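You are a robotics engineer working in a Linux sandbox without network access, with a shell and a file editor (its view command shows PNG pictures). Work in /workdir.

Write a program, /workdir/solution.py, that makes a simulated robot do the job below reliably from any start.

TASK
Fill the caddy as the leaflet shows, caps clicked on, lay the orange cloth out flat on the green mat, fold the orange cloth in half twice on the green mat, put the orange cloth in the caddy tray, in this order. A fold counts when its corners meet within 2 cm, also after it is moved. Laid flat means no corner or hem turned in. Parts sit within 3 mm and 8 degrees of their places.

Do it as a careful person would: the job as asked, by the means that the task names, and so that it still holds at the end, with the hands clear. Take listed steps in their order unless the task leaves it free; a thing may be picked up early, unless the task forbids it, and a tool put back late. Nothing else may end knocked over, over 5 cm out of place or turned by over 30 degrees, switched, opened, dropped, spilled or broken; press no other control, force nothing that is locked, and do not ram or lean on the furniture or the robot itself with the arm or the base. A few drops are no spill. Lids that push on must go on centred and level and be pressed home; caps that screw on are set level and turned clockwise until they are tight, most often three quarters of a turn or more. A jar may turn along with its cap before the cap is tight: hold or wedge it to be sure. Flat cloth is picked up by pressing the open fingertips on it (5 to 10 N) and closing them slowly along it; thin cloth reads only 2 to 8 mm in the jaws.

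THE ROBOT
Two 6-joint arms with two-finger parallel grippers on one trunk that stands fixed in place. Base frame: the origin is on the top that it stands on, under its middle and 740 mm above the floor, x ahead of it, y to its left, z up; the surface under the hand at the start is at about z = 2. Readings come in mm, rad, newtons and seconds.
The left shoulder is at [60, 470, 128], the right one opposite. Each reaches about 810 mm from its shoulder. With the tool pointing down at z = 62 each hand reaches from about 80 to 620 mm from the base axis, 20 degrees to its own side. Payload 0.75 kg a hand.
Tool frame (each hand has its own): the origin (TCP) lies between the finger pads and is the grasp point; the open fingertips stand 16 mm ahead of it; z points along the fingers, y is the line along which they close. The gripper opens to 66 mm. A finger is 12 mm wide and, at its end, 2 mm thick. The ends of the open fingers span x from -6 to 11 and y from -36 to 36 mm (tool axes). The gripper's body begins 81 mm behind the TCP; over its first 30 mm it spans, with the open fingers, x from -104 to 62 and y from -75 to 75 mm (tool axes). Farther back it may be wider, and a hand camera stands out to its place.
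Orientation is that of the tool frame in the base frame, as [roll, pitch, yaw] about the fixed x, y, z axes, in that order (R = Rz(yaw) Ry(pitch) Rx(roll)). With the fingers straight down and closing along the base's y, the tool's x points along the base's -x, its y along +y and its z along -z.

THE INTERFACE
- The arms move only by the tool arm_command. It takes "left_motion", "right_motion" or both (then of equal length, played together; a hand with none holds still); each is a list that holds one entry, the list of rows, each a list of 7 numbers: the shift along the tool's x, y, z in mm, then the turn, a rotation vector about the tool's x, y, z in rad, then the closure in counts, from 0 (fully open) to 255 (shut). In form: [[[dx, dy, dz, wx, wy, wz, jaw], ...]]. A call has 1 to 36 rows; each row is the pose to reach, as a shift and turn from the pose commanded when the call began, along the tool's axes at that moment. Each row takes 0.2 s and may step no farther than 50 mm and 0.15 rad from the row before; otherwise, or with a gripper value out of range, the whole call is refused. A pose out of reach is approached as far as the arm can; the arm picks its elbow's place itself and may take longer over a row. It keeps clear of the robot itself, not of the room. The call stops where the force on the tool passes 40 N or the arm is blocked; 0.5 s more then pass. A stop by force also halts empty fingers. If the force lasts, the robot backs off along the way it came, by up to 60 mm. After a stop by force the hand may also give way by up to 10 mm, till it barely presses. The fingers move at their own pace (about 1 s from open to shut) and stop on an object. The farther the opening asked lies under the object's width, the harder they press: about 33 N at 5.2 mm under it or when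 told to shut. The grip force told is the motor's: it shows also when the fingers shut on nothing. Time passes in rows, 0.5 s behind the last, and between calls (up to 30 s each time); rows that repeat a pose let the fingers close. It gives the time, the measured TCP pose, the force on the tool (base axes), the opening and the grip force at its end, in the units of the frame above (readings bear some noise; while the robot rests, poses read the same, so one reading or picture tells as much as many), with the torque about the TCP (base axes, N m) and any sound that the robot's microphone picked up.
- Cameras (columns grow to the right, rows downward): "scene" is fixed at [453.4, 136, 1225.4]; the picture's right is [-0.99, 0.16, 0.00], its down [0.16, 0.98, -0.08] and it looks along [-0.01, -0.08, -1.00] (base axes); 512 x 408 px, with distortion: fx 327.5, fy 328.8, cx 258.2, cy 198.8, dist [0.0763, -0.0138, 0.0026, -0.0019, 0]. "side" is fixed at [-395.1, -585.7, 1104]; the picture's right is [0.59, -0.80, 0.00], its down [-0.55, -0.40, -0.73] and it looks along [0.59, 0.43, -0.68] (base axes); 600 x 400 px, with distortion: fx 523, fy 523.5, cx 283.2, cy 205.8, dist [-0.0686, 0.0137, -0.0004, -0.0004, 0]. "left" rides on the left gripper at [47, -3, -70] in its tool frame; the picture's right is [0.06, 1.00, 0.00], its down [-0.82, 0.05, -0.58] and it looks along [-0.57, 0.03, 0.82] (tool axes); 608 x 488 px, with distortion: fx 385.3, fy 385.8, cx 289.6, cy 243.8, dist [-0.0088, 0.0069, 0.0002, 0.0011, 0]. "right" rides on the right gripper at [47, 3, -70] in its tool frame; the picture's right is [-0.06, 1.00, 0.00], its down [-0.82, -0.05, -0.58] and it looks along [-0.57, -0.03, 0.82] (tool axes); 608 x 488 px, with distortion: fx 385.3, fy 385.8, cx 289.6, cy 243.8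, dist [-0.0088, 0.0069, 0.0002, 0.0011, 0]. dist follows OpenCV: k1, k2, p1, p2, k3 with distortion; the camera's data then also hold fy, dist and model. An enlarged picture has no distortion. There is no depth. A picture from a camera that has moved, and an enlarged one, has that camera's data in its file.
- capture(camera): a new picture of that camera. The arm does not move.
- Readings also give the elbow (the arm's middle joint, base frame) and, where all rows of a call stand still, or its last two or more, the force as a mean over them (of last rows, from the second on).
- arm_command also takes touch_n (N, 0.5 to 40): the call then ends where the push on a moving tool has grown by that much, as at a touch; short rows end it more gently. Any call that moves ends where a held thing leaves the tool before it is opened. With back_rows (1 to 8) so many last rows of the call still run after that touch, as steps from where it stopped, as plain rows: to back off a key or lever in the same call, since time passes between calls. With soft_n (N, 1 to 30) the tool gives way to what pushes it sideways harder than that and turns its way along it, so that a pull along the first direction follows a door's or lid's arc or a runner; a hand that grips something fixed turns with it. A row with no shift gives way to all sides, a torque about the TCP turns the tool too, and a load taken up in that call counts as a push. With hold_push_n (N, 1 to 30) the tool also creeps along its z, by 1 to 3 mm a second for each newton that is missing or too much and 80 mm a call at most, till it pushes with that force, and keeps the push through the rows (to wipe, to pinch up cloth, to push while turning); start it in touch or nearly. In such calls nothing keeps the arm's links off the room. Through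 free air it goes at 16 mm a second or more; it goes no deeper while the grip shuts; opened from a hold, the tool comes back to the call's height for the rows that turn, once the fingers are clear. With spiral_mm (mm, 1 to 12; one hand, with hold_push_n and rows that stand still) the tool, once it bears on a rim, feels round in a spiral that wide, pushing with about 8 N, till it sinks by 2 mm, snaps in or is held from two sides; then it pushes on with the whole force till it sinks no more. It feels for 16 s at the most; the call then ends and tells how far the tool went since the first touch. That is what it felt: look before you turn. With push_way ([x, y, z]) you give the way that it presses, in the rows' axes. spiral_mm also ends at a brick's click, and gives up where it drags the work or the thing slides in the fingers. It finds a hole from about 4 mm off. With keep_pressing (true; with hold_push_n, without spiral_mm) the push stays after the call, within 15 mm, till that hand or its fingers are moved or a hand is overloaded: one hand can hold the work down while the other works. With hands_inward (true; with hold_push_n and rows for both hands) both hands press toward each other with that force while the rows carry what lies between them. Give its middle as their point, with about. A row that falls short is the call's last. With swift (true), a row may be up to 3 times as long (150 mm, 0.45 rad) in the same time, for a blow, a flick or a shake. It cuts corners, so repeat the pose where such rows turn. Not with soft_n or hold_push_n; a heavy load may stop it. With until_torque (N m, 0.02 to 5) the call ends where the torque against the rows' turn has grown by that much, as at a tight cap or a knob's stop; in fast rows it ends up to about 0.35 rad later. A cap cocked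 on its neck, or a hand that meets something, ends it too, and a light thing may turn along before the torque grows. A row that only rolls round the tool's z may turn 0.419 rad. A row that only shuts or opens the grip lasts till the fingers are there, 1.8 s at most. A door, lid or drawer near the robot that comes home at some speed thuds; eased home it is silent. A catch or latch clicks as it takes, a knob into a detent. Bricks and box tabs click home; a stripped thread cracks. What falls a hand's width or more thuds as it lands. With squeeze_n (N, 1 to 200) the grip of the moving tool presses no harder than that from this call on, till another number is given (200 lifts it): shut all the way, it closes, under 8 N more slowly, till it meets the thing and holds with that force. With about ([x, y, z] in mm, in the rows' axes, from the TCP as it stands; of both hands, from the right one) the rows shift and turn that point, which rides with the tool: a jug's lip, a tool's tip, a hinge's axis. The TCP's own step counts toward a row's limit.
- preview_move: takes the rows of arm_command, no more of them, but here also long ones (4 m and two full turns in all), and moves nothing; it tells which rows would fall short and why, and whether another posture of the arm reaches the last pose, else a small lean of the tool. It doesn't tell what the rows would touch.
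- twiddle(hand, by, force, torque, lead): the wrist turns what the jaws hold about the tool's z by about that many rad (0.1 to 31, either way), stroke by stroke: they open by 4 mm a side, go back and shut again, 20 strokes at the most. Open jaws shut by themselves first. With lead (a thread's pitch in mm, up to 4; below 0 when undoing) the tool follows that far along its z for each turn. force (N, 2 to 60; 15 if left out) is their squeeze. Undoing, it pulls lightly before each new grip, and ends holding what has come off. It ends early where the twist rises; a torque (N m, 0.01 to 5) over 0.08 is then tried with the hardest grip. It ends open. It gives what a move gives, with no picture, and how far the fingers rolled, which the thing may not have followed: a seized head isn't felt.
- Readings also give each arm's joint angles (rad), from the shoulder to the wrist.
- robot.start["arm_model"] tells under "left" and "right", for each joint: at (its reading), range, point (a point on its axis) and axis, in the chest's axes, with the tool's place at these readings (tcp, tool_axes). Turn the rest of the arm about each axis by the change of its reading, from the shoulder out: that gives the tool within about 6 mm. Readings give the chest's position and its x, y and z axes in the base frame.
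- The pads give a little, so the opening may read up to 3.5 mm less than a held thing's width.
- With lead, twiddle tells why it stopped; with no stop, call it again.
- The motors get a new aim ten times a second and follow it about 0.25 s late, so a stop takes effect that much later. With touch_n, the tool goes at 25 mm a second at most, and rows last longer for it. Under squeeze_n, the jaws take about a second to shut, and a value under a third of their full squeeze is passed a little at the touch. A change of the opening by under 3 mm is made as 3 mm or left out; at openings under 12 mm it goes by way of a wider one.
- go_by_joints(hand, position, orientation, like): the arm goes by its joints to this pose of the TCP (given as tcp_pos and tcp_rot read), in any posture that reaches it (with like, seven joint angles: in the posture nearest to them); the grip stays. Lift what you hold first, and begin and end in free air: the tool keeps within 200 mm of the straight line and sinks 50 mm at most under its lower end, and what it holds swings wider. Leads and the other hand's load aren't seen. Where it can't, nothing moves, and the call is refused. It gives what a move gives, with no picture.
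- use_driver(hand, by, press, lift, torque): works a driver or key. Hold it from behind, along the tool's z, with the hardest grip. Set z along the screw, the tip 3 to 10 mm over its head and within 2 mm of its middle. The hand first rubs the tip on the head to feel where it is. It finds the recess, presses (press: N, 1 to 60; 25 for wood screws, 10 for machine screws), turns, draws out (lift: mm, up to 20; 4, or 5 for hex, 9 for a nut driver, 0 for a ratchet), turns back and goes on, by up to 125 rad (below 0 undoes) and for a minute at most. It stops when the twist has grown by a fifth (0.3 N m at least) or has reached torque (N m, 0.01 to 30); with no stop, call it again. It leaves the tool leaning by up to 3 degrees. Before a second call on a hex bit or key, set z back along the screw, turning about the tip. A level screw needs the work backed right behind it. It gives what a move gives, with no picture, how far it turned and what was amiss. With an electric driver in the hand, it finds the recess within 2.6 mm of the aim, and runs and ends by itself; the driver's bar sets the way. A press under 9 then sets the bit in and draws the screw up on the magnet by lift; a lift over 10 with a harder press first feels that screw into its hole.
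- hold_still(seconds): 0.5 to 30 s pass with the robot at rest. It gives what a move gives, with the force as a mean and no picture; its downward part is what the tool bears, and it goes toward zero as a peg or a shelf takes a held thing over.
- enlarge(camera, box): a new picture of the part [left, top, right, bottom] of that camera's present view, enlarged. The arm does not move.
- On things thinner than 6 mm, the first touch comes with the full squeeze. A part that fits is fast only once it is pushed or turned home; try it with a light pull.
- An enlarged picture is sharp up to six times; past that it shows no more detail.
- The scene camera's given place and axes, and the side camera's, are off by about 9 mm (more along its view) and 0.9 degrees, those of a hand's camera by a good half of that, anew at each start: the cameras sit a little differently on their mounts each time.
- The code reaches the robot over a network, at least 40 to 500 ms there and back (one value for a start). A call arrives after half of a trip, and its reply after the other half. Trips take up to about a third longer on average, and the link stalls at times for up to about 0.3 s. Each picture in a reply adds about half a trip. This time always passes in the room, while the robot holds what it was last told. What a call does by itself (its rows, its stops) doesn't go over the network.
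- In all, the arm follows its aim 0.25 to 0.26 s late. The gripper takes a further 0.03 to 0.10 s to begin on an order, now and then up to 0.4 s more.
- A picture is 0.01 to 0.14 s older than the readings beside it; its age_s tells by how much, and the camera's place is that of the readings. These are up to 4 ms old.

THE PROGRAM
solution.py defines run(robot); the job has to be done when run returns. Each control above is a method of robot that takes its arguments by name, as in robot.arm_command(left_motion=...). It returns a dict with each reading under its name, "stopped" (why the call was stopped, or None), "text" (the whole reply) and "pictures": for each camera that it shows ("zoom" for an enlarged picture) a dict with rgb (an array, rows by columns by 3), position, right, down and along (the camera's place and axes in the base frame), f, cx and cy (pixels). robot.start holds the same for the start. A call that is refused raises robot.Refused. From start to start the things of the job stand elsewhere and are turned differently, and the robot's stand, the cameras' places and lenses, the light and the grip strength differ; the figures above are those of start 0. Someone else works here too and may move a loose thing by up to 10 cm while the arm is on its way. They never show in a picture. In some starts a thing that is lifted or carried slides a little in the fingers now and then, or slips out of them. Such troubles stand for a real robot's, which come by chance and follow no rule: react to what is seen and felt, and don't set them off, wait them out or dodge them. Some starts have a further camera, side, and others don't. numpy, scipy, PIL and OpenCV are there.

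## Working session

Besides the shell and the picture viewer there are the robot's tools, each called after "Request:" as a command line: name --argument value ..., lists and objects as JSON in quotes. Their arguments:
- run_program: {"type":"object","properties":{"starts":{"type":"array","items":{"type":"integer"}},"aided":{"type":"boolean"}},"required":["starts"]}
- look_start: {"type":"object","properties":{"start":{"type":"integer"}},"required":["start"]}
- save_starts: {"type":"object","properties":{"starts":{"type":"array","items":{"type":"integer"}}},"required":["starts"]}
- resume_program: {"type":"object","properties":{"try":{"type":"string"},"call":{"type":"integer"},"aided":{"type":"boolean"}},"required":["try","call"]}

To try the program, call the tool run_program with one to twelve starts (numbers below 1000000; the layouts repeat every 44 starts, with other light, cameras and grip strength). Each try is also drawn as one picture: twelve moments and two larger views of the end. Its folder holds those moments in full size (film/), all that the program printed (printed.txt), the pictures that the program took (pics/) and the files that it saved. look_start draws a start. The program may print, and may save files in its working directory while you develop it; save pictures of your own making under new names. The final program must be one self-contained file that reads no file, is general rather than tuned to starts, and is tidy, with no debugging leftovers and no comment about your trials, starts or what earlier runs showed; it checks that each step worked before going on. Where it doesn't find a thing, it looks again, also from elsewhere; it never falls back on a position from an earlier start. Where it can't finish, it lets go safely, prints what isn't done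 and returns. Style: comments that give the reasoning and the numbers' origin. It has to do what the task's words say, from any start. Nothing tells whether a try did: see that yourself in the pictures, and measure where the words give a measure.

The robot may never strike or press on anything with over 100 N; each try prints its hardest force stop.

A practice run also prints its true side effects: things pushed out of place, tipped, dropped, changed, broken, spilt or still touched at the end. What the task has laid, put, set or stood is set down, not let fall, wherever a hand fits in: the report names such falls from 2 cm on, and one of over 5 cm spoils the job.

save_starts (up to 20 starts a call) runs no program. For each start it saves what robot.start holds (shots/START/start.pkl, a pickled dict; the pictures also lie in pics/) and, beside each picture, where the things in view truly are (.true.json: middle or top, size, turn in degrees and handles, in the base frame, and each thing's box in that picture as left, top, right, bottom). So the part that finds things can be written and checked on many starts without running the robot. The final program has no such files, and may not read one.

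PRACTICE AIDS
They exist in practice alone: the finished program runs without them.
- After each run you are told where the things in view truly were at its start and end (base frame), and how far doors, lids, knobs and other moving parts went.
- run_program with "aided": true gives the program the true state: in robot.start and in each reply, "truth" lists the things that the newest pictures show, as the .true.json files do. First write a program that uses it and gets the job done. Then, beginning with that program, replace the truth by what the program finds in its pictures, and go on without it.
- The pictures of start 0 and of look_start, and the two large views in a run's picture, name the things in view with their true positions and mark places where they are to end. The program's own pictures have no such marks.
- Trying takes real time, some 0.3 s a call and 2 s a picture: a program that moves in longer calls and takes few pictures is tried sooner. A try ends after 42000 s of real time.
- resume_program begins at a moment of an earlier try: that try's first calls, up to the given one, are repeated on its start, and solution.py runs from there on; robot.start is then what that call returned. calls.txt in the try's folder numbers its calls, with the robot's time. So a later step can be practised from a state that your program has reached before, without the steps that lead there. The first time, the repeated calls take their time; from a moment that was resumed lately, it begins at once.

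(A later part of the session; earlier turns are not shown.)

```bash
cd /workdir; python3 f3.py 061 062 063 064 065 066 2>&1 | cut -c1-200 | head -120
```

```text
061:46  F1 far  1  -1 near  3  -3 M  12[  3  -2  4| 12  -1  4|  4  -9  9] Mi 27[ 13  -1  3| 27  -4  3| 24 -12  7] T  15[ 10   5  5| 13   8  6| 10   1 10] Ti 26[  1   1  5|  0   3  6|  8  -0 30]
061:54  F1 far -7  -7 near -4   1 M  22[ -5  -6  3| 17  -3  6|  8  -9  5] Mi 41[ -4  -7  3| 25 -10  3| 36 -16  3]
061:66  F1 far  8  -1 near  8  -1 M 113[  8  -2  3|-90  54  4|  6  -3  4] Mi116[ 12  -2  3|-88  53  5| 13  -4  4] T 110[  4   3  6|-105   1  6|  0  -1  6] Ti111[  5   2  6|-106  -3  6|  1  -3  7]
061:70  F1 far -9   9 near  1   1 M  18[ -3   0  4|  9  -3  5|  0  -8 19] Mi 29[  1  -1  3| 24 -11  3| 24 -16  9] T  19[ -0   1  6| 18   4  5| 16  -1 16] Ti 31[ -0   2  6|  3 -13 13|  3  -5 35]
061:74  F1 far  3  -3 near  5   1 M  11[  3  -2  8|  7   8  6|  0   7  8] Mi 37[  4  -3  4| 37  -1  3| 32  -2  3] T  29[  1  -3  6| 27  10  5| 25   5  6] Ti 14[  2  -3  9| 13   4  5| 14  -1  5]
061:75  F1 far  0   1 near  3   2 M  17[  2   1  8|  5  16  7|  5   2 12] Mi 31[ 13  -4  3| 24   1  3| 28  -6 15]
061:76  F1 far -7  -1 near  2   3 M  11[ -2   0  4|  7   1  5|  5  -8  3] Mi 29[  7  -2  3| 22  -3  3| 26 -12  3] T  14[  1   2  5|  8  12  6| 11   8  7] Ti 12[  0   3  5|  2  12  6|  2   9  6]
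061:81  F1 far -4  -2 near  0   0 M 107[ -2   0  3|-86  63  4| -2  14  5] Mi113[  2   0  4|-88  68  4| -1  10  5] T 112[  2   2  6|-109  20  6|-16  10  7]
061:81  F1 far -1  -1 near  2  -1 M  23[  1  -5  3| 21   7  3| 17   9  7] Mi 32[  1  -5  3| 29   2  3| 32   0  3]
061:82  F1 far 15 -26 near  2   4 M  40[ 13 -26  3| 20 -34  3|  6 -39  9] Mi 58[ 14 -27  3| 37 -41  3| 31 -47 16]
061:84  F1 far  2  -3 near  5   3 M 111[  3  -3  7|-91  56  4| -1  -5  7] Mi120[  4  -4  4|-91  55  5|  8 -12  5] T 111[  1  -1  8|-109  -9  6| -0 -14  8] Ti113[  1  -2 10|-111 -13  6| -3 -19  7]
062:44  F1 far  3  -2 near  5   0 M  27[  6  -1  4| 19 -16  3| 22 -15  5] T  22[  3   2  6| 18 -13  5| 18 -12  7]
062:44  F1 far  2  -2 near  0  -2 M  40[  5  -4  3| 33 -23  7| 22 -23  4]
062:45  F1 far -4  -5 near  0   2 M  18[ -1  -4  4| 17  -4  3| 15  -8  5] T  13[  1  -2  6|  8   9  8|  8   6  9]
062:45  F1 far -3  -2 near -1   0 M  20[  1  -1  4| 17   0  6| -1  -8  7] T  17[  2   0  8|  7   7 11| -5  -5  8]
062:48  F1 far -1  -3 near  4   5 M  15[  0  -3  6| 12  -1  4| 12  -8  6] T  12[ -1  -0 11| -2  11 12| -2   5 13]
062:53  F1 far -7  -2 near  2   1 M  14[ -3  -1  3| 11   2  3|  3  -3  9] T  18[ -1  -0  6|  3   7  5| -9  -7 10]
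062:56  F1 far -2  -4 near -1   0 M  42[  8  -7  3| 30 -24  3| 32 -27  3] T  29[  3   1  6| 28   2  5| 29  -0  6]
062:58  F1 far  4  -4 near  2   0 M  31[  5  -5  3| 29  -9  3| 23 -19 11]
062:58  F1 far-14  -2 near-29   9 M  65[-12  -4  4| 42  17 13|-21   2  8]
062:63  F1 far  5  -3 near  7   3 M  18[  5  -3  4| 13  -5  3| 15  -7  9] T   5[  3   2  6|  3   1  7|  1  -1 10]
062:71  F1 far -2  -3 near  4   3 M  18[ -2  -4  4| 16  -7  3| 10 -14  9] T   6[ -2  -1  7|  2   0  7| -0  -4 11]
062:77  F1 far  4  29 near  6  -6 M  30[ 15  26  3| 18   0  3| 14   7 13] T  30[ -4  30  6|  3  12  5| -6  13 17]
062:79  F1 far -3  -1 near  7   3 M  17[  0   0  4| 15  -1  3| 15  -6  8] T  13[ -0   1  6|  1  12  8|  2  10 11]
062:85  F1 far -1   0 near  4   0 M  20[  2   1  4| 20   0  3| 19  -3  3] T   9[  1   1  6|  6   7  7|  5   3  8]
063:43  F1 far 12 -13 near  0   1 M  39[ 13 -14  3| 39  -6  3| 35 -12  3] T  36[ 16  -6  5| 36   4  5| 30  -3  5]
063:49  F1 far -6  -1 near  1   0 M  14[  0   0  4| 14   0  3|  3  -7  6]
063:50  F1 far  4  -6 near  4   3 M  20[  6  -4  5| 11  -7 15| 10 -10 17] T   7[  2  -1 10|  1  -2 13|  2  -5 13]
063:51  F1 far-11   0 near -3  20 M  43[ -6   0  5| 25  30  3| 15   5  7]
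063:52  F1 far -3   0 near  1  -1 M   9[  3   3  3|  8   2  3|  7  -5  3]
063:52  F1 far -3  -3 near -4   2 M  16[ -3  -2  3| 11 -10  3|  4 -12 12]
063:55  F1 far  5  -4 near  4   2 M  15[  6  -3  3| 14  -4  3| 13  -6  8] T   5[  3   1  5|  4   1  7|  2  -2  9]
063:57  F1 far  0   0 near  4  -1 M  10[  3   0  9|  5  -6 12|  3   2 11] T  17[  1   2 14|  1  -1 17|-13   7 11]
063:59  F1 far -2  -1 near  6   5 M  19[ -1   0  4| 15  10  3| 14   3  6] T  24[ -1   2  6| -1  23  8| -1  20 11]
063:60  F1 far -9  -3 near -3   4 M  29[ -8  -9  3|  2  -9  3|-18 -16 19] T  34[ -5 -10  6| -3  -4  6|-23 -19 21]
063:61  F1 far -8   0 near -7   0 M  24[  0  -1  5| 15 -18  3| -3 -14 18]
063:61  F1 far -4   0 near  1   2 M  26[ -1  -1  3| 20 -11  3| 21 -14  7]
063:77  F1 far -4   0 near  1   0 M   9[  0   1  3|  7  -3  3|  7   0  8] T   7[  1   2  6|  1   4  6| -2   5 10]
064:49  F1 far -3  -1 near  1   1 M  12[ -2  -1  4|  8  -2  3|  2  -8 11] T  16[ -1   1  7|  0   4  7|-10  -8  9]
064:59  F1 far -3  -4 near  3  -1 M  26[  1  -3  3|  3 -19  3|-10 -24  3]
064:60  F1 far  3  -2 near  5   4 M  10[  4  -1  3|  2  -3  7| -2  -6  9] T  16[  4   2  5|  0  -1  9| -9  -8 10]
064:65  F1 far  0  -2 near  6   0 M  33[  2  -2  4|-11 -25  3|-16 -29  3]
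064:68  F1 far -3 -17 near -3   2 M  26[ -5 -16  4|  5 -12  3|-14 -19 16] T  33[ -1 -15  7| -1 -11  8|-20 -25 17]
065:69  F1 far  1  -3 near  3   0 M  24[  3  -2  4|  6 -17  3|  1 -14 22] T  21[  1   1  6|  3 -11  5| -3 -10 23]
065:72  F1 far -2   3 near  3  -1 M  11[  1   2  4|  7  -3  3| -2  -7  8] T  16[  1   1  5|  2   0  6|-10  -7 13]
065:78  F1 far  0  -1 near  4   1 M  13[  1  -2  4|  6  -8  3|  3 -12  7] T   7[  1   1  6|  1  -2  6|  1  -5 10]
065:80  F1 far -8   7 near -3  -2 M  21[ -2   2  7|  7  -3  8| -8  -6 22] T  29[ -2   2 10|  3  -0 12|-19 -15 21]
065:83  F1 far  0  -5 near  3   0 M  22[  2  -3  4|  6  -8  4| -3 -11 22] T  21[  1   0  6| -1   4  9|-10   3 23]
065:86  F1 far -2  -6 near -2   0 M  17[ -1  -5  4| 10 -10  3|  2 -17  3] T  12[  0  -2  6|  3  -4  7| -3 -12  7]
065:90  F1 far  1  -2 near  1  -2 M  26[  2  -2  4| 22 -10  4| 22 -13  8]
065:92  F1 far -2  -1 near  2  -4 M  16[  1  -2  4|  5 -13  4| -1 -13 13] T  25[  1   0  6|  2  -6 10|-15 -15 16]
065:94  F1 far -1  -2 near -1  -1 M  18[  1  -1  4|  7 -13  3|  0  -7 18] T  20[  1   2  6|  1  -1  7|-12   8 19]
066:100 F1 far -4   6 near  4   2 M  18[ -2   5  4|  3  -2  3| -2  -7 18] T  21[ -2   4  6| -1  -0  7|-12 -13 15] T  22[ -3   4  6| -1  -0  7|-11 -15 16]
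066:101 F1 far -2   0 near  2  -1 M  20[  1  -1  4| 20  -2  3| 14  -5  4] T  17[ -0   1 13|  4  16 12|  1  11 13]
066:102 F1 far  5  -2 near  7   3 M  21[  6   0  4| 10  -8  3|  2  -7 22] T  22[  2   1  6| -0  -4  5| -9 -10 22] T  23[  2   2  6| -0  -4  5| -9 -10 22]
066:104 F1 far  0   0 near  2  -1 M  21[  2   0  4| 21   2  3|  8  -9  7] T  14[  1   1  6|  2   9  7| -4  -3  9]
066:105 F1 far  1   2 near  0  -2 M  31[  1   2  3|  9   1 16|-22  -1 12] T  28[  1   1  6|  4   6 12|-20  -8 11] T  26[  1   1  6|  1   4 12|-21  -9 11]
066:106 F1 far -3  -1 near -2  -1 M  30[ -2  -1  3| 27   6  5| 17   3 26] T  21[ -1  -0  6|  3  20  7| -3  13 17]
066:107 F1 far  0  -6 near  3   0 M  13[  1  -5  3|  6  -8  4|  5  -8 12] T  14[  3  -3  5|  2  -1  7| -7  -9 13] T  15[  4  -2  6|  3  -0  7| -7 -11 12]
066:108 F1 far  2  -5 near  4   1 M   9[  2  -5  3|  2  -5  4|  1  -8  7] T  11[  3  -1  6| -0  -3  7| -6  -7  9] T  11[  2  -2  6| -2  -2  7| -5  -8  9]
066:109 F1 far -5  -2 near -1   3 M  17[ -1  -4  3| 13  -3 13| -1  -4 14] T  19[  1  -3  5|  1   6 17|-14  -5 15] T 106[  1  -3  5| -0   2 20|-74 -73 24]
066:126 F1 far -2  -1 near  2   0 M  18[  1   0  5|-11   2  6|-15  -6  9] T  23[ -0   2  7|-21  -3  8|-21  -7 12]
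```

```bash
cd /workdir; cat f22.py | head -20; python3 f22.py 2>&1 | cut -c1-150 | head -90
```

```text
import sys,glob,re,numpy as np
for r in sys.argv[1:]:
  for f in sorted(glob.glob(f'runs/{r}_start*/out.txt')):
    order=None;w=None;sq=''
    for l in open(f):
        m=re.match(r'K #(\d+) .*?\|(.*?)\| (\[.*?\]) \|(\[\[.*\]\]) (\S+) (\S+)',l)
        if not m: continue
        C=np.array(eval(m[4]),float); tag=m[2].split()[0]
        if tag=='square': sq=re.search(r'sides (\[.*?\])',m[2])[1]+' top'+m[6]
        if tag=='flat': order=[np.argmax(C@w) for w in([1,1,0],[1,-1,0],[-1,-1,0],[-1,1,0])]; C0=C[order]; w=0
        if order is None or w is None: continue
        K=C[order]
        if tag=='pinch': w=m[3]; d=(K-C0)[:,1]; top=m[6]
        if w and tag in('setback','box'):
            print(f[5:-8].replace('_start',':'),w,'dy',d.astype(int),'top',top,sq,'->', 'REJ' if tag=='setback' else 'far %s near %s'%((K[1]-K[0])[:2].astype(int),(K[2]-K[3])[:2].astype(int))); w=None
```

```bash
cd /workdir; python3 f22.py 061 062 063 064 065 066 2>&1 | sed -E 's/top[^ ]* \[[^]]*\] top[^ ]*//; s/ +/ /g' | cut -c1-110 | head -100
```

```text
061:46 [5.3, 2.7] dy [-19 36 5 -27] top 17.0 [270. 271. 278. 266.] top8.0 -> far [10 32] near [11 -6]
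061:46 [4.0, 1.9] dy [-12 18 11 -18] top 20.0 [272. 273. 274. 266.] top8.0 -> far [ 1 -1] near [ 3 -3]
061:54 [1.8, 1.8] dy [-12 15 14 -18] top 17.0 [273. 264. 271. 274.] top8.0 -> far [-7 -7] near [-4 1]
061:66 [1.7, 2.0] dy [-15 15 -5 -13] top 16.0 [272. 268. 269. 274.] top9.0 -> far [23 6] near [-152 -121]
061:66 [2.0, 1.7] dy [-12 16 14 -12] top 21.0 [267. 268. 277. 270.] top10.0 -> far [ 8 -1] near [ 8 -1]
061:67 [1.9, 7.0] dy [-21 14 15 -13] top 23.0 [270. 268. 272. 266.] top15.0 -> REJ
061:70 [1.7, 2.0] dy [-16 17 10 -19] top 18.0 [275. 274. 271. 268.] top12.0 -> far [-9 9] near [1 1]
061:74 [1.8, 1.9] dy [-16 14 14 -18] top 16.0 [275. 270. 271. 273.] top7.0 -> far [ 3 -3] near [5 1]
061:75 [2.0, 2.0] dy [-12 16 13 -16] top 22.0 [271. 267. 274. 269.] top13.0 -> far [0 1] near [3 2]
061:76 [1.8, 1.8] dy [-15 17 14 -12] top 16.0 [273. 271. 270. 268.] top8.0 -> far [-7 -1] near [2 3]
061:81 [3.7, 2.5] dy [-13 17 14 -14] top 17.0 [272. 272. 268. 269.] top12.0 -> far [-4 -2] near [0 0]
061:81 [2.5, 2.1] dy [-14 15 12 -18] top 16.0 [270. 268. 276. 274.] top14.0 -> far [-1 -1] near [ 2 -1]
061:82 [2.0, 1.3] dy [ -9 17 15 -13] top 15.0 [271. 272. 274. 270.] top11.0 -> far [ 15 -26] near [2 4]
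061:84 [1.8, 1.8] dy [-14 14 12 -16] top 16.0 [272. 274. 274. 268.] top11.0 -> far [ 2 -3] near [5 3]
062:44 [1.8, 1.8] dy [-11 19 13 -17] top 19.0 [273. 270. 275. 272.] top12.0 -> far [ 3 -2] near [5 0]
062:44 [1.8, 1.8] dy [-13 15 14 -18] top 16.0 [269. 269. 273. 271.] top10.0 -> far [ 2 -2] near [ 0 -2]
062:45 [1.7, 1.7] dy [-11 20 14 -17] top 16.0 [271. 268. 269. 273.] top8.0 -> far [-4 -5] near [0 2]
062:45 [1.7, 1.7] dy [-11 20 13 -18] top 14.0 [270. 268. 274. 272.] top9.0 -> far [-3 -2] near [-1 0]
062:48 [2.4, 3.2] dy [ -9 17 13 -17] top 17.0 [273. 270. 269. 270.] top9.0 -> far [-1 -3] near [4 5]
062:53 [2.0, 2.3] dy [ -8 24 10 -23] top 16.0 [272. 270. 271. 273.] top8.0 -> far [-7 -2] near [2 1]
062:56 [3.5, 2.0] dy [-12 18 12 -19] top 16.0 [271. 268. 273. 273.] top9.0 -> far [-2 -4] near [-1 0]
062:58 [2.0, 2.4] dy [-10 14 14 -17] top 17.0 [267. 266. 271. 266.] top8.0 -> far [ 4 -4] near [2 0]
062:58 [2.4, 1.7] dy [-13 18 31 -30] top 17.0 [267. 269. 274. 268.] top14.0 -> far [-14 -2] near [-29 9]
062:63 [1.9, 1.9] dy [-11 18 14 -14] top 16.0 [272. 271. 272. 269.] top9.0 -> far [ 5 -3] near [7 3]
062:71 [2.4, 4.1] dy [-12 18 12 -20] top 16.0 [273. 270. 268. 274.] top9.0 -> far [-2 -3] near [4 3]
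062:77 [1.9, 2.7] dy [-13 41 11 -20] top 16.0 [266. 273. 270. 269.] top14.0 -> far [ 4 29] near [ 6 -6]
062:79 [1.8, 2.0] dy [-12 18 14 -15] top 16.0 [276. 269. 268. 268.] top9.0 -> far [-3 -1] near [7 3]
062:85 [2.0, 3.2] dy [-10 19 13 -18] top 17.0 [272. 269. 274. 274.] top7.0 -> far [-1 0] near [4 0]
063:43 [1.9, 5.1] dy [ -9 18 13 -20] top 14.0 [272. 267. 272. 276.] top8.0 -> REJ
063:43 [2.1, 1.9] dy [-14 17 12 -19] top 16.0 [272. 272. 277. 272.] top7.0 -> far [ 12 -13] near [0 1]
063:49 [1.7, 1.7] dy [-13 18 12 -19] top 19.0 [272. 270. 273. 271.] top8.0 -> far [-6 -1] near [1 0]
063:50 [1.9, 1.9] dy [-12 17 13 -17] top 17.0 [271. 269. 273. 272.] top8.0 -> far [ 4 -6] near [4 3]
063:51 [1.8, 1.8] dy [-12 18 26 -19] top 17.0 [274. 270. 278. 268.] top15.0 -> far [-11 0] near [-3 20]
063:51 [2.0, 8.8] dy [-33 21 9 -16] top 25.0 [271. 268. 276. 266.] top9.0 -> REJ
063:52 [2.0, 2.0] dy [-14 18 13 -19] top 17.0 [269. 269. 273. 273.] top9.0 -> far [-3 0] near [ 1 -1]
063:52 [2.0, 2.0] dy [-11 17 13 -17] top 18.0 [268. 268. 273. 271.] top9.0 -> far [-3 -3] near [-4 2]
063:55 [1.8, 1.8] dy [-11 17 14 -18] top 16.0 [274. 269. 273. 270.] top9.0 -> far [ 5 -4] near [4 2]
063:57 [2.3, 1.7] dy [-13 14 13 -19] top 16.0 [272. 274. 277. 273.] top9.0 -> far [0 0] near [ 4 -1]
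063:59 [1.6, 1.8] dy [-10 17 12 -18] top 16.0 [275. 268. 269. 267.] top8.0 -> far [-2 -1] near [6 5]
063:60 [1.9, 2.1] dy [-13 19 9 -14] top 17.0 [275. 271. 272. 267.] top9.0 -> far [-9 -3] near [-3 4]
063:61 [1.8, 1.6] dy [-12 31 9 -20] top 25.0 [269. 267. 269. 272.] top8.0 -> far [-8 0] near [-7 0]
063:61 [1.8, 1.8] dy [-10 18 13 -19] top 17.0 [271. 270. 271. 271.] top8.0 -> far [-4 0] near [1 2]
063:77 [2.7, 3.6] dy [-11 19 12 -20] top 16.0 [274. 271. 273. 271.] top7.0 -> far [-4 0] near [1 0]
064:49 [1.7, 4.5] dy [-14 13 12 -19] top 16.0 [276. 275. 272. 269.] top7.0 -> REJ
064:49 [2.2, 2.5] dy [-11 15 13 -21] top 16.0 [275. 269. 275. 273.] top8.0 -> far [-3 -1] near [1 1]
064:52 [5.3, 2.0] dy [-12 17 12 -14] top 16.0 [272. 273. 274. 267.] top9.0 -> REJ
064:59 [1.8, 1.8] dy [-11 18 12 -19] top 24.0 [269. 270. 272. 270.] top10.0 -> far [-3 -4] near [ 3 -1]
064:60 [1.9, 1.9] dy [ -9 21 11 -16] top 22.0 [272. 272. 275. 269.] top8.0 -> far [ 3 -2] near [5 4]
064:61 [2.0, 2.5] dy [-17 14 9 -15] top 16.0 [275. 272. 272. 273.] top8.0 -> far [-3 -4] near [ 3 -6]
064:62 [1.6, 1.6] dy [-10 14 10 -20] top 13.0 [273. 269. 272. 269.] top11.0 -> far [ -8 -10] near [-4 0]
064:64 [1.7, 2.0] dy [-11 21 12 -18] top 17.0 [271. 268. 270. 262.] top17.0 -> far [ 4 -5] near [13 4]
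064:65 [1.9, 1.9] dy [ -9 18 13 -17] top 18.0 [272. 269. 272. 271.] top10.0 -> far [ 0 -2] near [6 0]
064:68 [6.2, 1.6] dy [-11 16 24 -25] top 16.0 [273. 271. 278. 267.] top12.0 -> REJ
064:68 [2.0, 1.6] dy [-10 17 13 -19] top 16.0 [272. 270. 272. 274.] top9.0 -> far [ -3 -17] near [-3 2]
065:69 [1.8, 0.0] dy [ -3 0 13 -20] top 14.0 [270. 268. 271. 267.] top9.0 -> REJ
065:69 [1.8, 1.8] dy [-12 18 14 -16] top 21.0 [269. 272. 275. 271.] top9.0 -> far [ 1 -3] near [3 0]
065:72 [1.6, 1.6] dy [-10 21 12 -18] top 23.0 [273. 270. 272. 270.] top8.0 -> far [-2 3] near [ 3 -1]
065:78 [2.2, 2.4] dy [-12 17 12 -20] top 16.0 [274. 271. 272. 273.] top7.0 -> far [ 0 -1] near [4 1]
065:80 [3.8, 3.5] dy [ -9 21 12 -17] top 16.0 [273. 271. 273. 262.] top11.0 -> far [-8 7] near [-3 -2]
065:83 [1.9, 1.9] dy [-13 15 14 -19] top 16.0 [273. 268. 272. 273.] top7.0 -> far [ 0 -5] near [3 0]
065:86 [1.6, 1.2] dy [-11 26 12 -16] top 17.0 [272. 265. 276. 267.] top17.0 -> REJ
065:86 [1.6, 1.6] dy [-12 19 10 -18] top 17.0 [269. 267. 272. 267.] top13.0 -> far [-2 -6] near [-2 0]
065:90 [1.7, 1.7] dy [ -8 20 12 -19] top 17.0 [270. 271. 277. 271.] top7.0 -> far [ 1 -2] near [ 1 -2]
065:92 [6.0, 5.5] dy [-11 19 10 -14] top 19.0 [270. 272. 272. 262.] top13.0 -> REJ
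065:92 [3.1, 1.9] dy [ -9 16 13 -18] top 16.0 [272. 268. 272. 269.] top14.0 -> far [-2 -1] near [ 2 -4]
065:94 [2.3, 3.5] dy [-11 16 13 -19] top 17.0 [273. 268. 273. 274.] top10.0 -> far [-1 -2] near [-1 -1]
065:98 [4.8, 1.7] dy [-12 15 13 -16] top 16.0 [272. 269. 273. 273.] top8.0 -> REJ
065:98 [1.9, 6.3] dy [ -7 17 12 -19] top 17.0 [275. 267. 276. 273.] top8.0 -> REJ
066:100 [2.0, 2.0] dy [-14 15 15 -16] top 16.0 [274. 268. 272. 270.] top9.0 -> far [-4 6] near [4 2]
066:101 [1.3, 1.8] dy [-12 15 10 -15] top 18.0 [270. 269. 275. 273.] top18.0 -> REJ
066:101 [6.6, 1.8] dy [-14 17 19 -14] top 16.0 [272. 275. 282. 270.] top12.0 -> REJ
066:101 [1.3, 1.8] dy [-12 15 7 -16] top 16.0 [273. 271. 279. 272.] top12.0 -> REJ
066:101 [1.8, 1.8] dy [ -8 20 13 -18] top 16.0 [272. 274. 282. 270.] top12.0 -> far [-2 0] near [ 2 -1]
066:102 [3.1, 1.9] dy [-13 15 11 -20] top 16.0 [270. 269. 271. 274.] top10.0 -> far [ 5 -2] near [7 3]
066:103 [2.0, 5.6] dy [-10 18 12 -19] top 17.0 [272. 273. 273. 270.] top8.0 -> REJ
066:104 [1.9, 0.0] dy [ 5 17 12 -20] top 16.0 [268. 272. 272. 272.] top8.0 -> REJ
066:104 [1.9, 1.9] dy [-10 22 6 -19] top 20.0 [273. 273. 271. 269.] top7.0 -> far [0 0] near [ 2 -1]
066:105 [1.8, 0.0] dy [ -4 0 14 -19] top 16.0 [273. 270. 270. 274.] top8.0 -> REJ
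066:105 [1.8, 2.7] dy [-11 18 13 -18] top 16.0 [272. 269. 270. 274.] top8.0 -> far [1 2] near [ 0 -2]
066:106 [2.0, 2.3] dy [-12 16 13 -20] top 17.0 [266. 271. 272. 270.] top18.0 -> far [-3 -1] near [-2 -1]
066:107 [1.3, 1.8] dy [-12 16 10 -17] top 16.0 [274. 270. 274. 273.] top12.0 -> REJ
066:107 [1.3, 1.8] dy [ -9 18 12 -17] top 16.0 [275. 269. 274. 273.] top11.0 -> REJ
066:107 [1.8, 2.1] dy [-13 19 10 -17] top 17.0 [275. 272. 271. 270.] top12.0 -> far [ 0 -6] near [3 0]
066:108 [1.8, 1.8] dy [-12 19 12 -17] top 16.0 [272. 270. 271. 277.] top8.0 -> far [ 2 -5] near [4 1]
066:109 [1.9, 1.9] dy [-12 18 12 -18] top 16.0 [270. 273. 269. 267.] top10.0 -> far [-5 -2] near [-1 3]
066:114 [1.9, 1.3] dy [-11 38 13 -18] top 16.0 [273. 283. 279. 270.] top13.0 -> REJ
066:126 [1.8, 1.9] dy [-15 15 10 -18] top 20.0 [272. 273. 274. 268.] top11.0 -> far [-2 -1] near [2 0]
```

```bash
cd /workdir; cat src/dev.py | head -80; ls -la --time-style=full-iso x44.py | cut -c30-; for d in runs/066_start*; do echo $d $(stat -c %y $d/out.txt | cut -c12-19) $(grep '^K' $d/out.txt | tail -1 | cut -c1-60); done | head -14; ls runs/066_start100
```

```text
# ---- dev only ----
import builtins, pickle, time, traceback
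np.set_printoptions(suppress=True,linewidth=200,precision=1)
def print(*a):
    with open('out.txt','a') as f: builtins.print(*a,file=f)
class Spy:
    def __init__(s,robot):
        s._r=robot; s.start=robot.start; s.Refused=robot.Refused; s.log=[]; s.t0=time.time(); s.last=robot.start; s.truth={}; s.npic=0; s.quiet=False
        s.note(robot.start); s.my=s.truth['green mat']['top'][1] if 'green mat' in s.truth else None
    def note(s,r):
        T=r.get('truth') or []
        for t in (T['things'] if isinstance(T,dict) else T): s.truth[t['name']]=t
    def __getattr__(s,k):
        f=getattr(s._r,k)
        def g(**kw):
            r=f(**kw); s.note(r)
            d={a:v for a,v in r.items() if a!='pictures'}; d.update(call=k,kw=kw,wall=time.time()-s.t0); s.log.append(d)
            if 'time_s' in r: s.last=r
            if k=='go_by_joints' and not s.quiet: print(f"  #{len(s.log)} t={r['time_s']} gbj {kw['hand']}",np.array(r[kw['hand']+'_tcp_pos'])-kw['position'],r['stopped'])
            if k=='arm_command' and not s.quiet:
                o={a:v for a,v in kw.items() if 'motion' not in a}
                for h in ('left','right'):
                    if h+'_motion' in kw:
                        arm=getattr(DEV['rig'],h); arm.read(r); p=arm.pose[0]; m=kw[h+'_motion'][0]
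                        print(f"  #{len(s.log)} t={r['time_s']} w={time.time()-s.t0:.0f} {h[0]} n={len(m)} jaw={m[-1][6]} p={p} err={(p-arm.target[0]) if arm.target else ''} F={r[h+'_wrist_force']} wd={r[h+'_width']} {o or ''}")
            if r.get('stopped'): print(f'     #{len(s.log)} TEXT',r['stopped'][:160])
            if 'heard' in r: print(f'     #{len(s.log)} SOUND',r['heard'])
            return r
        return g
DEV={}
def tw(p):
    """true base frame -> my frame"""
    rig=DEV['rig']; return rig.mat.world(np.array(p,float)-[374,rig.robot.my,0])
def tcloth(tag=''):
    c=DEV['rig'].robot.truth['orange cloth']; C=tw(c['own_corners'])
    if tag: print('  CLOTH',tag,C.round().astype(int).tolist(),c['lies_open'],c['top_z'])
    return C
def film(name,P,half=260):
    rig=DEV['rig']; r=rig.robot
    if name not in rig.fixed_cameras: return
    c=Camera(r.start['pictures'][name]); u=c.project(np.array(P,float)); k=half*c.focus[0]/c.depth(P); H,W=c.rgb.shape[:2]
    r.enlarge(camera=name,box=[int(v) for v in (max(0,u[0]-k*W/H),max(0,u[1]-k),min(W,u[0]+k*W/H),min(H,u[1]+k))])
_lf=Rig.learn_from
def _learn_from(self,arm,camera):
    n=len(arm.sightings); c=_lf(self,arm,camera)
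    if len(arm.sightings)>n:
        s=arm.sightings[-1][1]; d=s.change[:3]+np.cross(s.change[3:6],arm.pose[0]-s.camera.position)
        print(f'  #{len(self.robot.log)} sight {arm.name} n={s.count} share={s.share:.2f} tip moved {d} rot {length(s.change[3:6])*57.3:.2f}')
    else: print(f'  #{len(self.robot.log)} no sighting {arm.name}')
    return c
Rig.learn_from=_learn_from
def dev_run(robot,job):
    spy=Spy(robot); rig=DEV['rig']=Rig(spy)
    try: job(rig)
    except Exception: print(traceback.format_exc())
    finally: pickle.dump(spy.log,open('log.pkl','wb'))
def save_outline(o,tag,marks=()):
    """plan picture of an outline + its cameras, for offline work"""
    C=tcloth(); n=len(DEV['rig'].robot.log)+DEV.get('base',0); save_state()
    pickle.dump(dict(cams=[{k:v for k,v in c.__dict__.items() if k!="smooth"} for c in o.cameras],around=o.origin+330,C=C,mat=DEV['rig'].mat.place,tag=tag,marks=marks),open(f'o{n:03d}.pkl','wb'))
def save_state():
    rig=DEV['rig']; keep=lambda o,drop:{k:v for k,v in o.__dict__.items() if k not in drop}
    pickle.dump(dict(arms=[dict(keep(a,('sightings','lens')),sightings=[(q,dict(equations=s.equations,places=s.places,pose=(s.camera.position,s.camera.axes))) for q,s in a.sightings]) for a in rig.arms],
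        mat=rig.mat.place,anchor=rig.landmarks[0].place,caddy=rig.caddy.place,empty=rig.caddy.empty,my=rig.robot.my,truth=rig.robot.truth),open(f's{len(rig.robot.log)+DEV.get("base",0):03d}.pkl','wb'))
def resume_run(robot,job,run,call):
    import types
    st=pickle.load(open(f'/workdir/runs/{run}/s{call:03d}.pkl','rb')); import os; p=f'/workdir/runs/{run}/start.pkl'; start=pickle.load(open(p if os.path.exists(p) else f'/workdir/shots/{int(run.split("start")[1])%44}/start.pkl','rb'))
    spy=Spy(robot); spy.start=start; spy.truth=st['truth']; spy.my=st['my']; rig=DEV['rig']=Rig(spy); DEV['base']=call
    rig.caddy=Caddy(st['caddy']); rig.caddy.empty=st['empty']; rig.mat=Mat(st['mat'],rig.caddy); rig.mat.loose=.5; rig.surveyed=True; an=Caddy(st.get('anchor',st['caddy'])); an.stale=True; rig.landmarks=[an,rig.mat]
    for a,d in zip(rig.arms,st['arms']):
        a.__dict__.update(d); a.gains=d.get('gains'); a.sightings=[(q,types.SimpleNamespace(equations=s['equations'],places=s['places'],camera=a.lens.placed(*s['pose']))) for q,s in d['sightings']]
    try: job(rig)
    except Exception: print(traceback.format_exc())
    finally: pickle.dump(spy.log,open('log.pkl','wb'))
 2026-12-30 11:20:43.801344942 +0000 x44.py
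runs/066_start100 12:41:36 K #438 t=651 w=4785 |pair 0 c2:4/0.88 c1:3/0.87| [65.8, 66.0
runs/066_start101 12:45:55 K #495 t=825 w=5040 |setback the layers of the cloth do not
runs/066_start102 12:49:18 K #617 t=904 w=5210 |setback the top layer's corner does not
runs/066_start103 12:21:19 K #478 t=708 w=3530 |setback the pinch did not gather the cl
runs/066_start104 12:25:22 K #343 t=501 w=3772 |lag -14 | [65.9, 65.5] |[[260, 205, 5],
runs/066_start105 12:20:58 K #304 t=470 w=3510 |setback the top layer's corner does not
runs/066_start106 12:40:01 K #397 t=598 w=4686 |setback the layers of the cloth do not
runs/066_start107 12:31:57 K #432 t=614 w=4166 |lag -16 | [65.5, 65.5] |[[263, 202, 12]
runs/066_start108 12:30:07 K #547 t=725 w=4061 |lag -12 | [65.9, 65.8] |[[264, 205, 9],
runs/066_start109 12:27:49 K #332 t=471 w=3955 |setback the layers of the cloth do not
runs/066_start114 12:22:34 K #533 t=746 w=3640 |setback the pinch did not gather the cl
runs/066_start126 12:29:38 K #291 t=526 w=4063 |smooth | [66.0, 66.0] |[[457, -212, 4],
calls.txt
film
film.png
log.pkl
o038.pkl
o049.pkl
o067.pkl
o079.pkl
o103.pkl
o119.pkl
o137.pkl
o158.pkl
o173.pkl
o191.pkl
o216.pkl
o248.pkl
o275.pkl
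o286.pkl
o351.pkl
o369.pkl
o383.pkl
o402.pkl
o414.pkl
o438.pkl
out.txt
pics
printed.txt
s038.pkl
s049.pkl
s067.pkl
s079.pkl
s103.pkl
s119.pkl
s137.pkl
s158.pkl
s173.pkl
s191.pkl
s216.pkl
s248.pkl
s275.pkl
s286.pkl
s351.pkl
s369.pkl
s383.pkl
s402.pkl
s414.pkl
s438.pkl
solution.py
start.pkl
```

```bash
cd /workdir; cat src/devk.py; sed -n 1,60p src/a_core.py; grep -n "time" src/[a-z]_*.py | head -30
```

```text
# ---- dev: cloth notes ----
def _cnote(self,tag,o=None,pair=()):
    rig=self.rig; r=rig.robot
    if 'orange cloth' in r.truth:
        c=r.truth['orange cloth']; C=tw(c['own_corners']); t=f"{C.round().astype(int).tolist()} {c['lies_open']} {c['top_z']}"
    else: C=np.zeros((4,3)); t=''
    extra=' '.join('c%d:%.0f/%.2f'%(np.argmin(length(C-v.place)),length(C-v.place).min(),v.belief) for v in pair)
    print(f"K #{len(r.log)+DEV.get('base',0)} t={r.last.get('time_s',0):.0f} w={time.time()-r.t0:.0f} |{tag} {extra}| {[a.width for a in rig.arms]} |{t}")
    if o is not None and not DEV.get('dry'):
        n=len(r.log)+DEV.get('base',0); save_state()
        pickle.dump(dict(cams=[{k:v for k,v in c.__dict__.items() if k!="smooth"} for c in o.cameras],around=o.origin+330,C=C,mat=rig.mat.place,tag=tag,marks=[(v.place,v.place) for v in pair]),open(f'o{n:03d}.pkl','wb'))
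ClothHands.note=_cnote
def _shot(self,tag,*arms):
    if DEV.get('shots',1):
        for a in arms: self.rig.picture(a)
    self.note(tag+' '+' '.join(str(tip_of(a).round().astype(int)).replace(' ',',') for a in self.rig.arms))
ClothHands.shot=_shot
_cn=ClothHands.note
def _cnote2(self,tag,o=None,pair=()):
    _cn(self,tag,o,pair)
    if tag.startswith('taut') and DEV.get('hangs') and not DEV.get('dry'):
        P=(tip_of(self.rig.left)+tip_of(self.rig.right))/2-120*Z
        film('side' if 'side' in self.rig.fixed_cameras else 'scene',P,220)
ClothHands.note=_cnote2
def _cnote3(self,tag,o=None,pair=()):
    _cnote2(self,tag,o,pair)
    if tag.startswith(('trail','pair','smooth')) and not DEV.get('dry') and time.time()-self.rig.robot.t0>DEV.get('cap',1e9): raise Trouble('dev cap')
ClothHands.note=_cnote3
import contextlib
import copy
import itertools
import re

import cv2
import numpy as np
from scipy.ndimage import binary_fill_holes, distance_transform_edt, gaussian_filter1d, map_coordinates
from scipy.optimize import least_squares
from scipy.spatial import cKDTree
from scipy.spatial.transform import Rotation

# ---------------------------------------------------------------------------
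# Geometry.  Lengths are mm and angles rad; a pose is (position, axes as columns).
# ---------------------------------------------------------------------------

X, Y, Z = np.eye(3)


class Trouble(Exception):
    """A step could not be done, and trying on would not help."""


class Setback(Trouble):
    """An attempt went wrong, and another may go better."""


def merit(entry):
    """The key for choosing among tuples that begin with what each is worth."""
    return entry[0]


def turn(vector):
    return cv2.Rodrigues(np.asarray(vector, float))[0]


def turn_of(axes):
    return Rotation.from_matrix(axes).as_rotvec()


def unit(vector):
    vector = np.asarray(vector, float)
    return vector / (np.linalg.norm(vector, axis=-1, keepdims=True) + 1e-12)


def length(vector):
    return np.linalg.norm(vector, axis=-1)


def wrap(angle):
    return (angle + np.pi) % (2 * np.pi) - np.pi


def level(angle):
    """The level unit vector with this bearing."""
    return np.array([np.cos(angle), np.sin(angle), 0.0])


def bearing(vector):
    return np.arctan2(vector[1], vector[0])
src/a_core.py:151:# A soft joint stops short of its command: by its give times the arm's weight on it (rad per
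src/c_rig.py:32:        self.surveyed, self.heard, self.time = False, [], 0.0
src/c_rig.py:114:        self.time = reply["time_s"]
src/c_rig.py:160:        ends within about half a millimetre of where it did the time before.
src/f_cloth.py:697:        while self.rig.time < TIME_LIMIT:
src/f_cloth.py:738:        raise Trouble("there is no time left to lay the cloth out anew")
src/h_main.py:41:                if self.rig.time > TIME_LIMIT - 300:
```

```bash
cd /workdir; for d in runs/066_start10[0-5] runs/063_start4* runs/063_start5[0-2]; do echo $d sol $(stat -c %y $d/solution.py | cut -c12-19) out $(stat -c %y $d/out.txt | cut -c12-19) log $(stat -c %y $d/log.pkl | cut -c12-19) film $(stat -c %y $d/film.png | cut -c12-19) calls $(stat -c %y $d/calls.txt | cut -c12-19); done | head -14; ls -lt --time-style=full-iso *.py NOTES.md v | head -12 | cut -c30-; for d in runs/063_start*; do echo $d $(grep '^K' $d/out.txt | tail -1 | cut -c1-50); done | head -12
```

```text
runs/066_start100 sol 11:21:50 out 12:41:36 log 12:41:56 film 00:00:00 calls 00:00:00
runs/066_start101 sol 11:21:54 out 12:45:55 log 12:46:12 film 00:00:00 calls 00:00:00
runs/066_start102 sol 11:22:26 out 12:49:18 log 12:49:33 film 00:00:00 calls 00:00:00
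runs/066_start103 sol 11:22:28 out 12:21:19 log 12:22:02 film 00:00:00 calls 00:00:00
runs/066_start104 sol 11:22:29 out 12:25:22 log 12:25:42 film 00:00:00 calls 00:00:00
runs/066_start105 sol 11:22:27 out 12:20:58 log 12:21:19 film 00:00:00 calls 00:00:00
runs/063_start43 sol 03:46:12 out 05:05:04 log 05:05:24 film 00:00:00 calls 00:00:00
runs/063_start49 sol 03:46:12 out 05:35:14 log 05:35:32 film 00:00:00 calls 00:00:00
runs/063_start50 sol 03:46:11 out 04:48:36 log 04:48:52 film 00:00:00 calls 00:00:00
runs/063_start51 sol 03:46:11 out 05:32:26 log 05:32:45 film 00:00:00 calls 00:00:00
runs/063_start52 sol 03:46:12 out 05:34:35 log 05:34:57 film 00:00:00 calls 00:00:00
13 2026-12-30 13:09:46.100160215 +0000 f26.py
38 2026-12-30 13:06:16.316151367 +0000 f25.py
06 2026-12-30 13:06:16.102862994 +0000 NOTES.md
76 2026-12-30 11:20:43.807165976 +0000 solution.py
22 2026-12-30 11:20:43.801344942 +0000 x44.py
28 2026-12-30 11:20:01.552181433 +0000 dry12.py
00 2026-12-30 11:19:04.759880094 +0000 f24.py
74 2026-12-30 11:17:38.420944598 +0000 f23.py
88 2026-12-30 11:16:57.483874726 +0000 f22.py
68 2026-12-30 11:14:29.281384805 +0000 f21.py
86 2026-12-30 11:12:45.067864079 +0000 f20.py
51 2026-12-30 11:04:07.611842254 +0000 pz.py
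runs/063_start43 K #699 t=940 w=4730 |out 96 | [65.9, 65.7] |[[271,
runs/063_start49 K #809 t=1099 w=6540 |smooth | [65.8, 66.1] |[[201
runs/063_start50 K #472 t=628 w=3743 |out 97 | [65.8, 65.8] |[[279,
runs/063_start51 K #767 t=1149 w=6373 |pair 0 c1:3/0.99 c0:7/0.97|
runs/063_start52 K #833 t=1111 w=6501 |smooth | [66.0, 65.7] |[[429
runs/063_start55 K #600 t=1103 w=5198 |out 96 | [65.8, 65.6] |[[266
runs/063_start57 K #555 t=791 w=4611 |out 85 | [65.5, 65.5] |[[257,
runs/063_start59 K #721 t=1154 w=6978 |trail c1:2/0.69| [65.9, 66.0
runs/063_start60 K #493 t=661 w=3463 |out 97 | [65.9, 65.9] |[[274,
runs/063_start61 K #777 t=1122 w=6459 |trail c3:106/0.93| [65.9, 66
runs/063_start77 K #630 t=952 w=4578 |out 99 | [65.5, 66.0] |[[269,
runs/063_start98
```

```bash
cd /workdir; for r in 061 062 063 064 065 066; do t=$(stat -c %Y runs/${r}_start*/log.pkl | sort -n | tail -1); n=$(find . -maxdepth 2 -type f -not -path './runs/*' -newermt "@$t" -printf '%T@ %p\n' | sort -n | head -1); echo $r $(date -u -d @$t +%T) next $(date -u -d @${n%%.*} +%T) ${n#* }; stat -c '%z' runs/${r}_start*/film.png | sort | sed -n '1p;$p' | cut -c12-19 | tr '\n' ' '; echo; done | head -20
```

```text
061 00:55:46 next 00:58:48 ./t60.py
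23:20:10 00:56:30 
062 03:36:23 next 03:39:28 ./f8.py
02:33:59 03:37:14 
063 05:43:35 next 06:57:33 ./t42.py
03:53:53 05:44:41 
064 08:30:58 next 09:00:11 ./f12.pkl
07:27:17 08:31:36 
065 10:36:48 next 10:59:11 ./t70.py
09:58:44 10:37:32 
066 12:49:33 next 13:06:16 ./NOTES.md
12:21:53 12:50:06 
```

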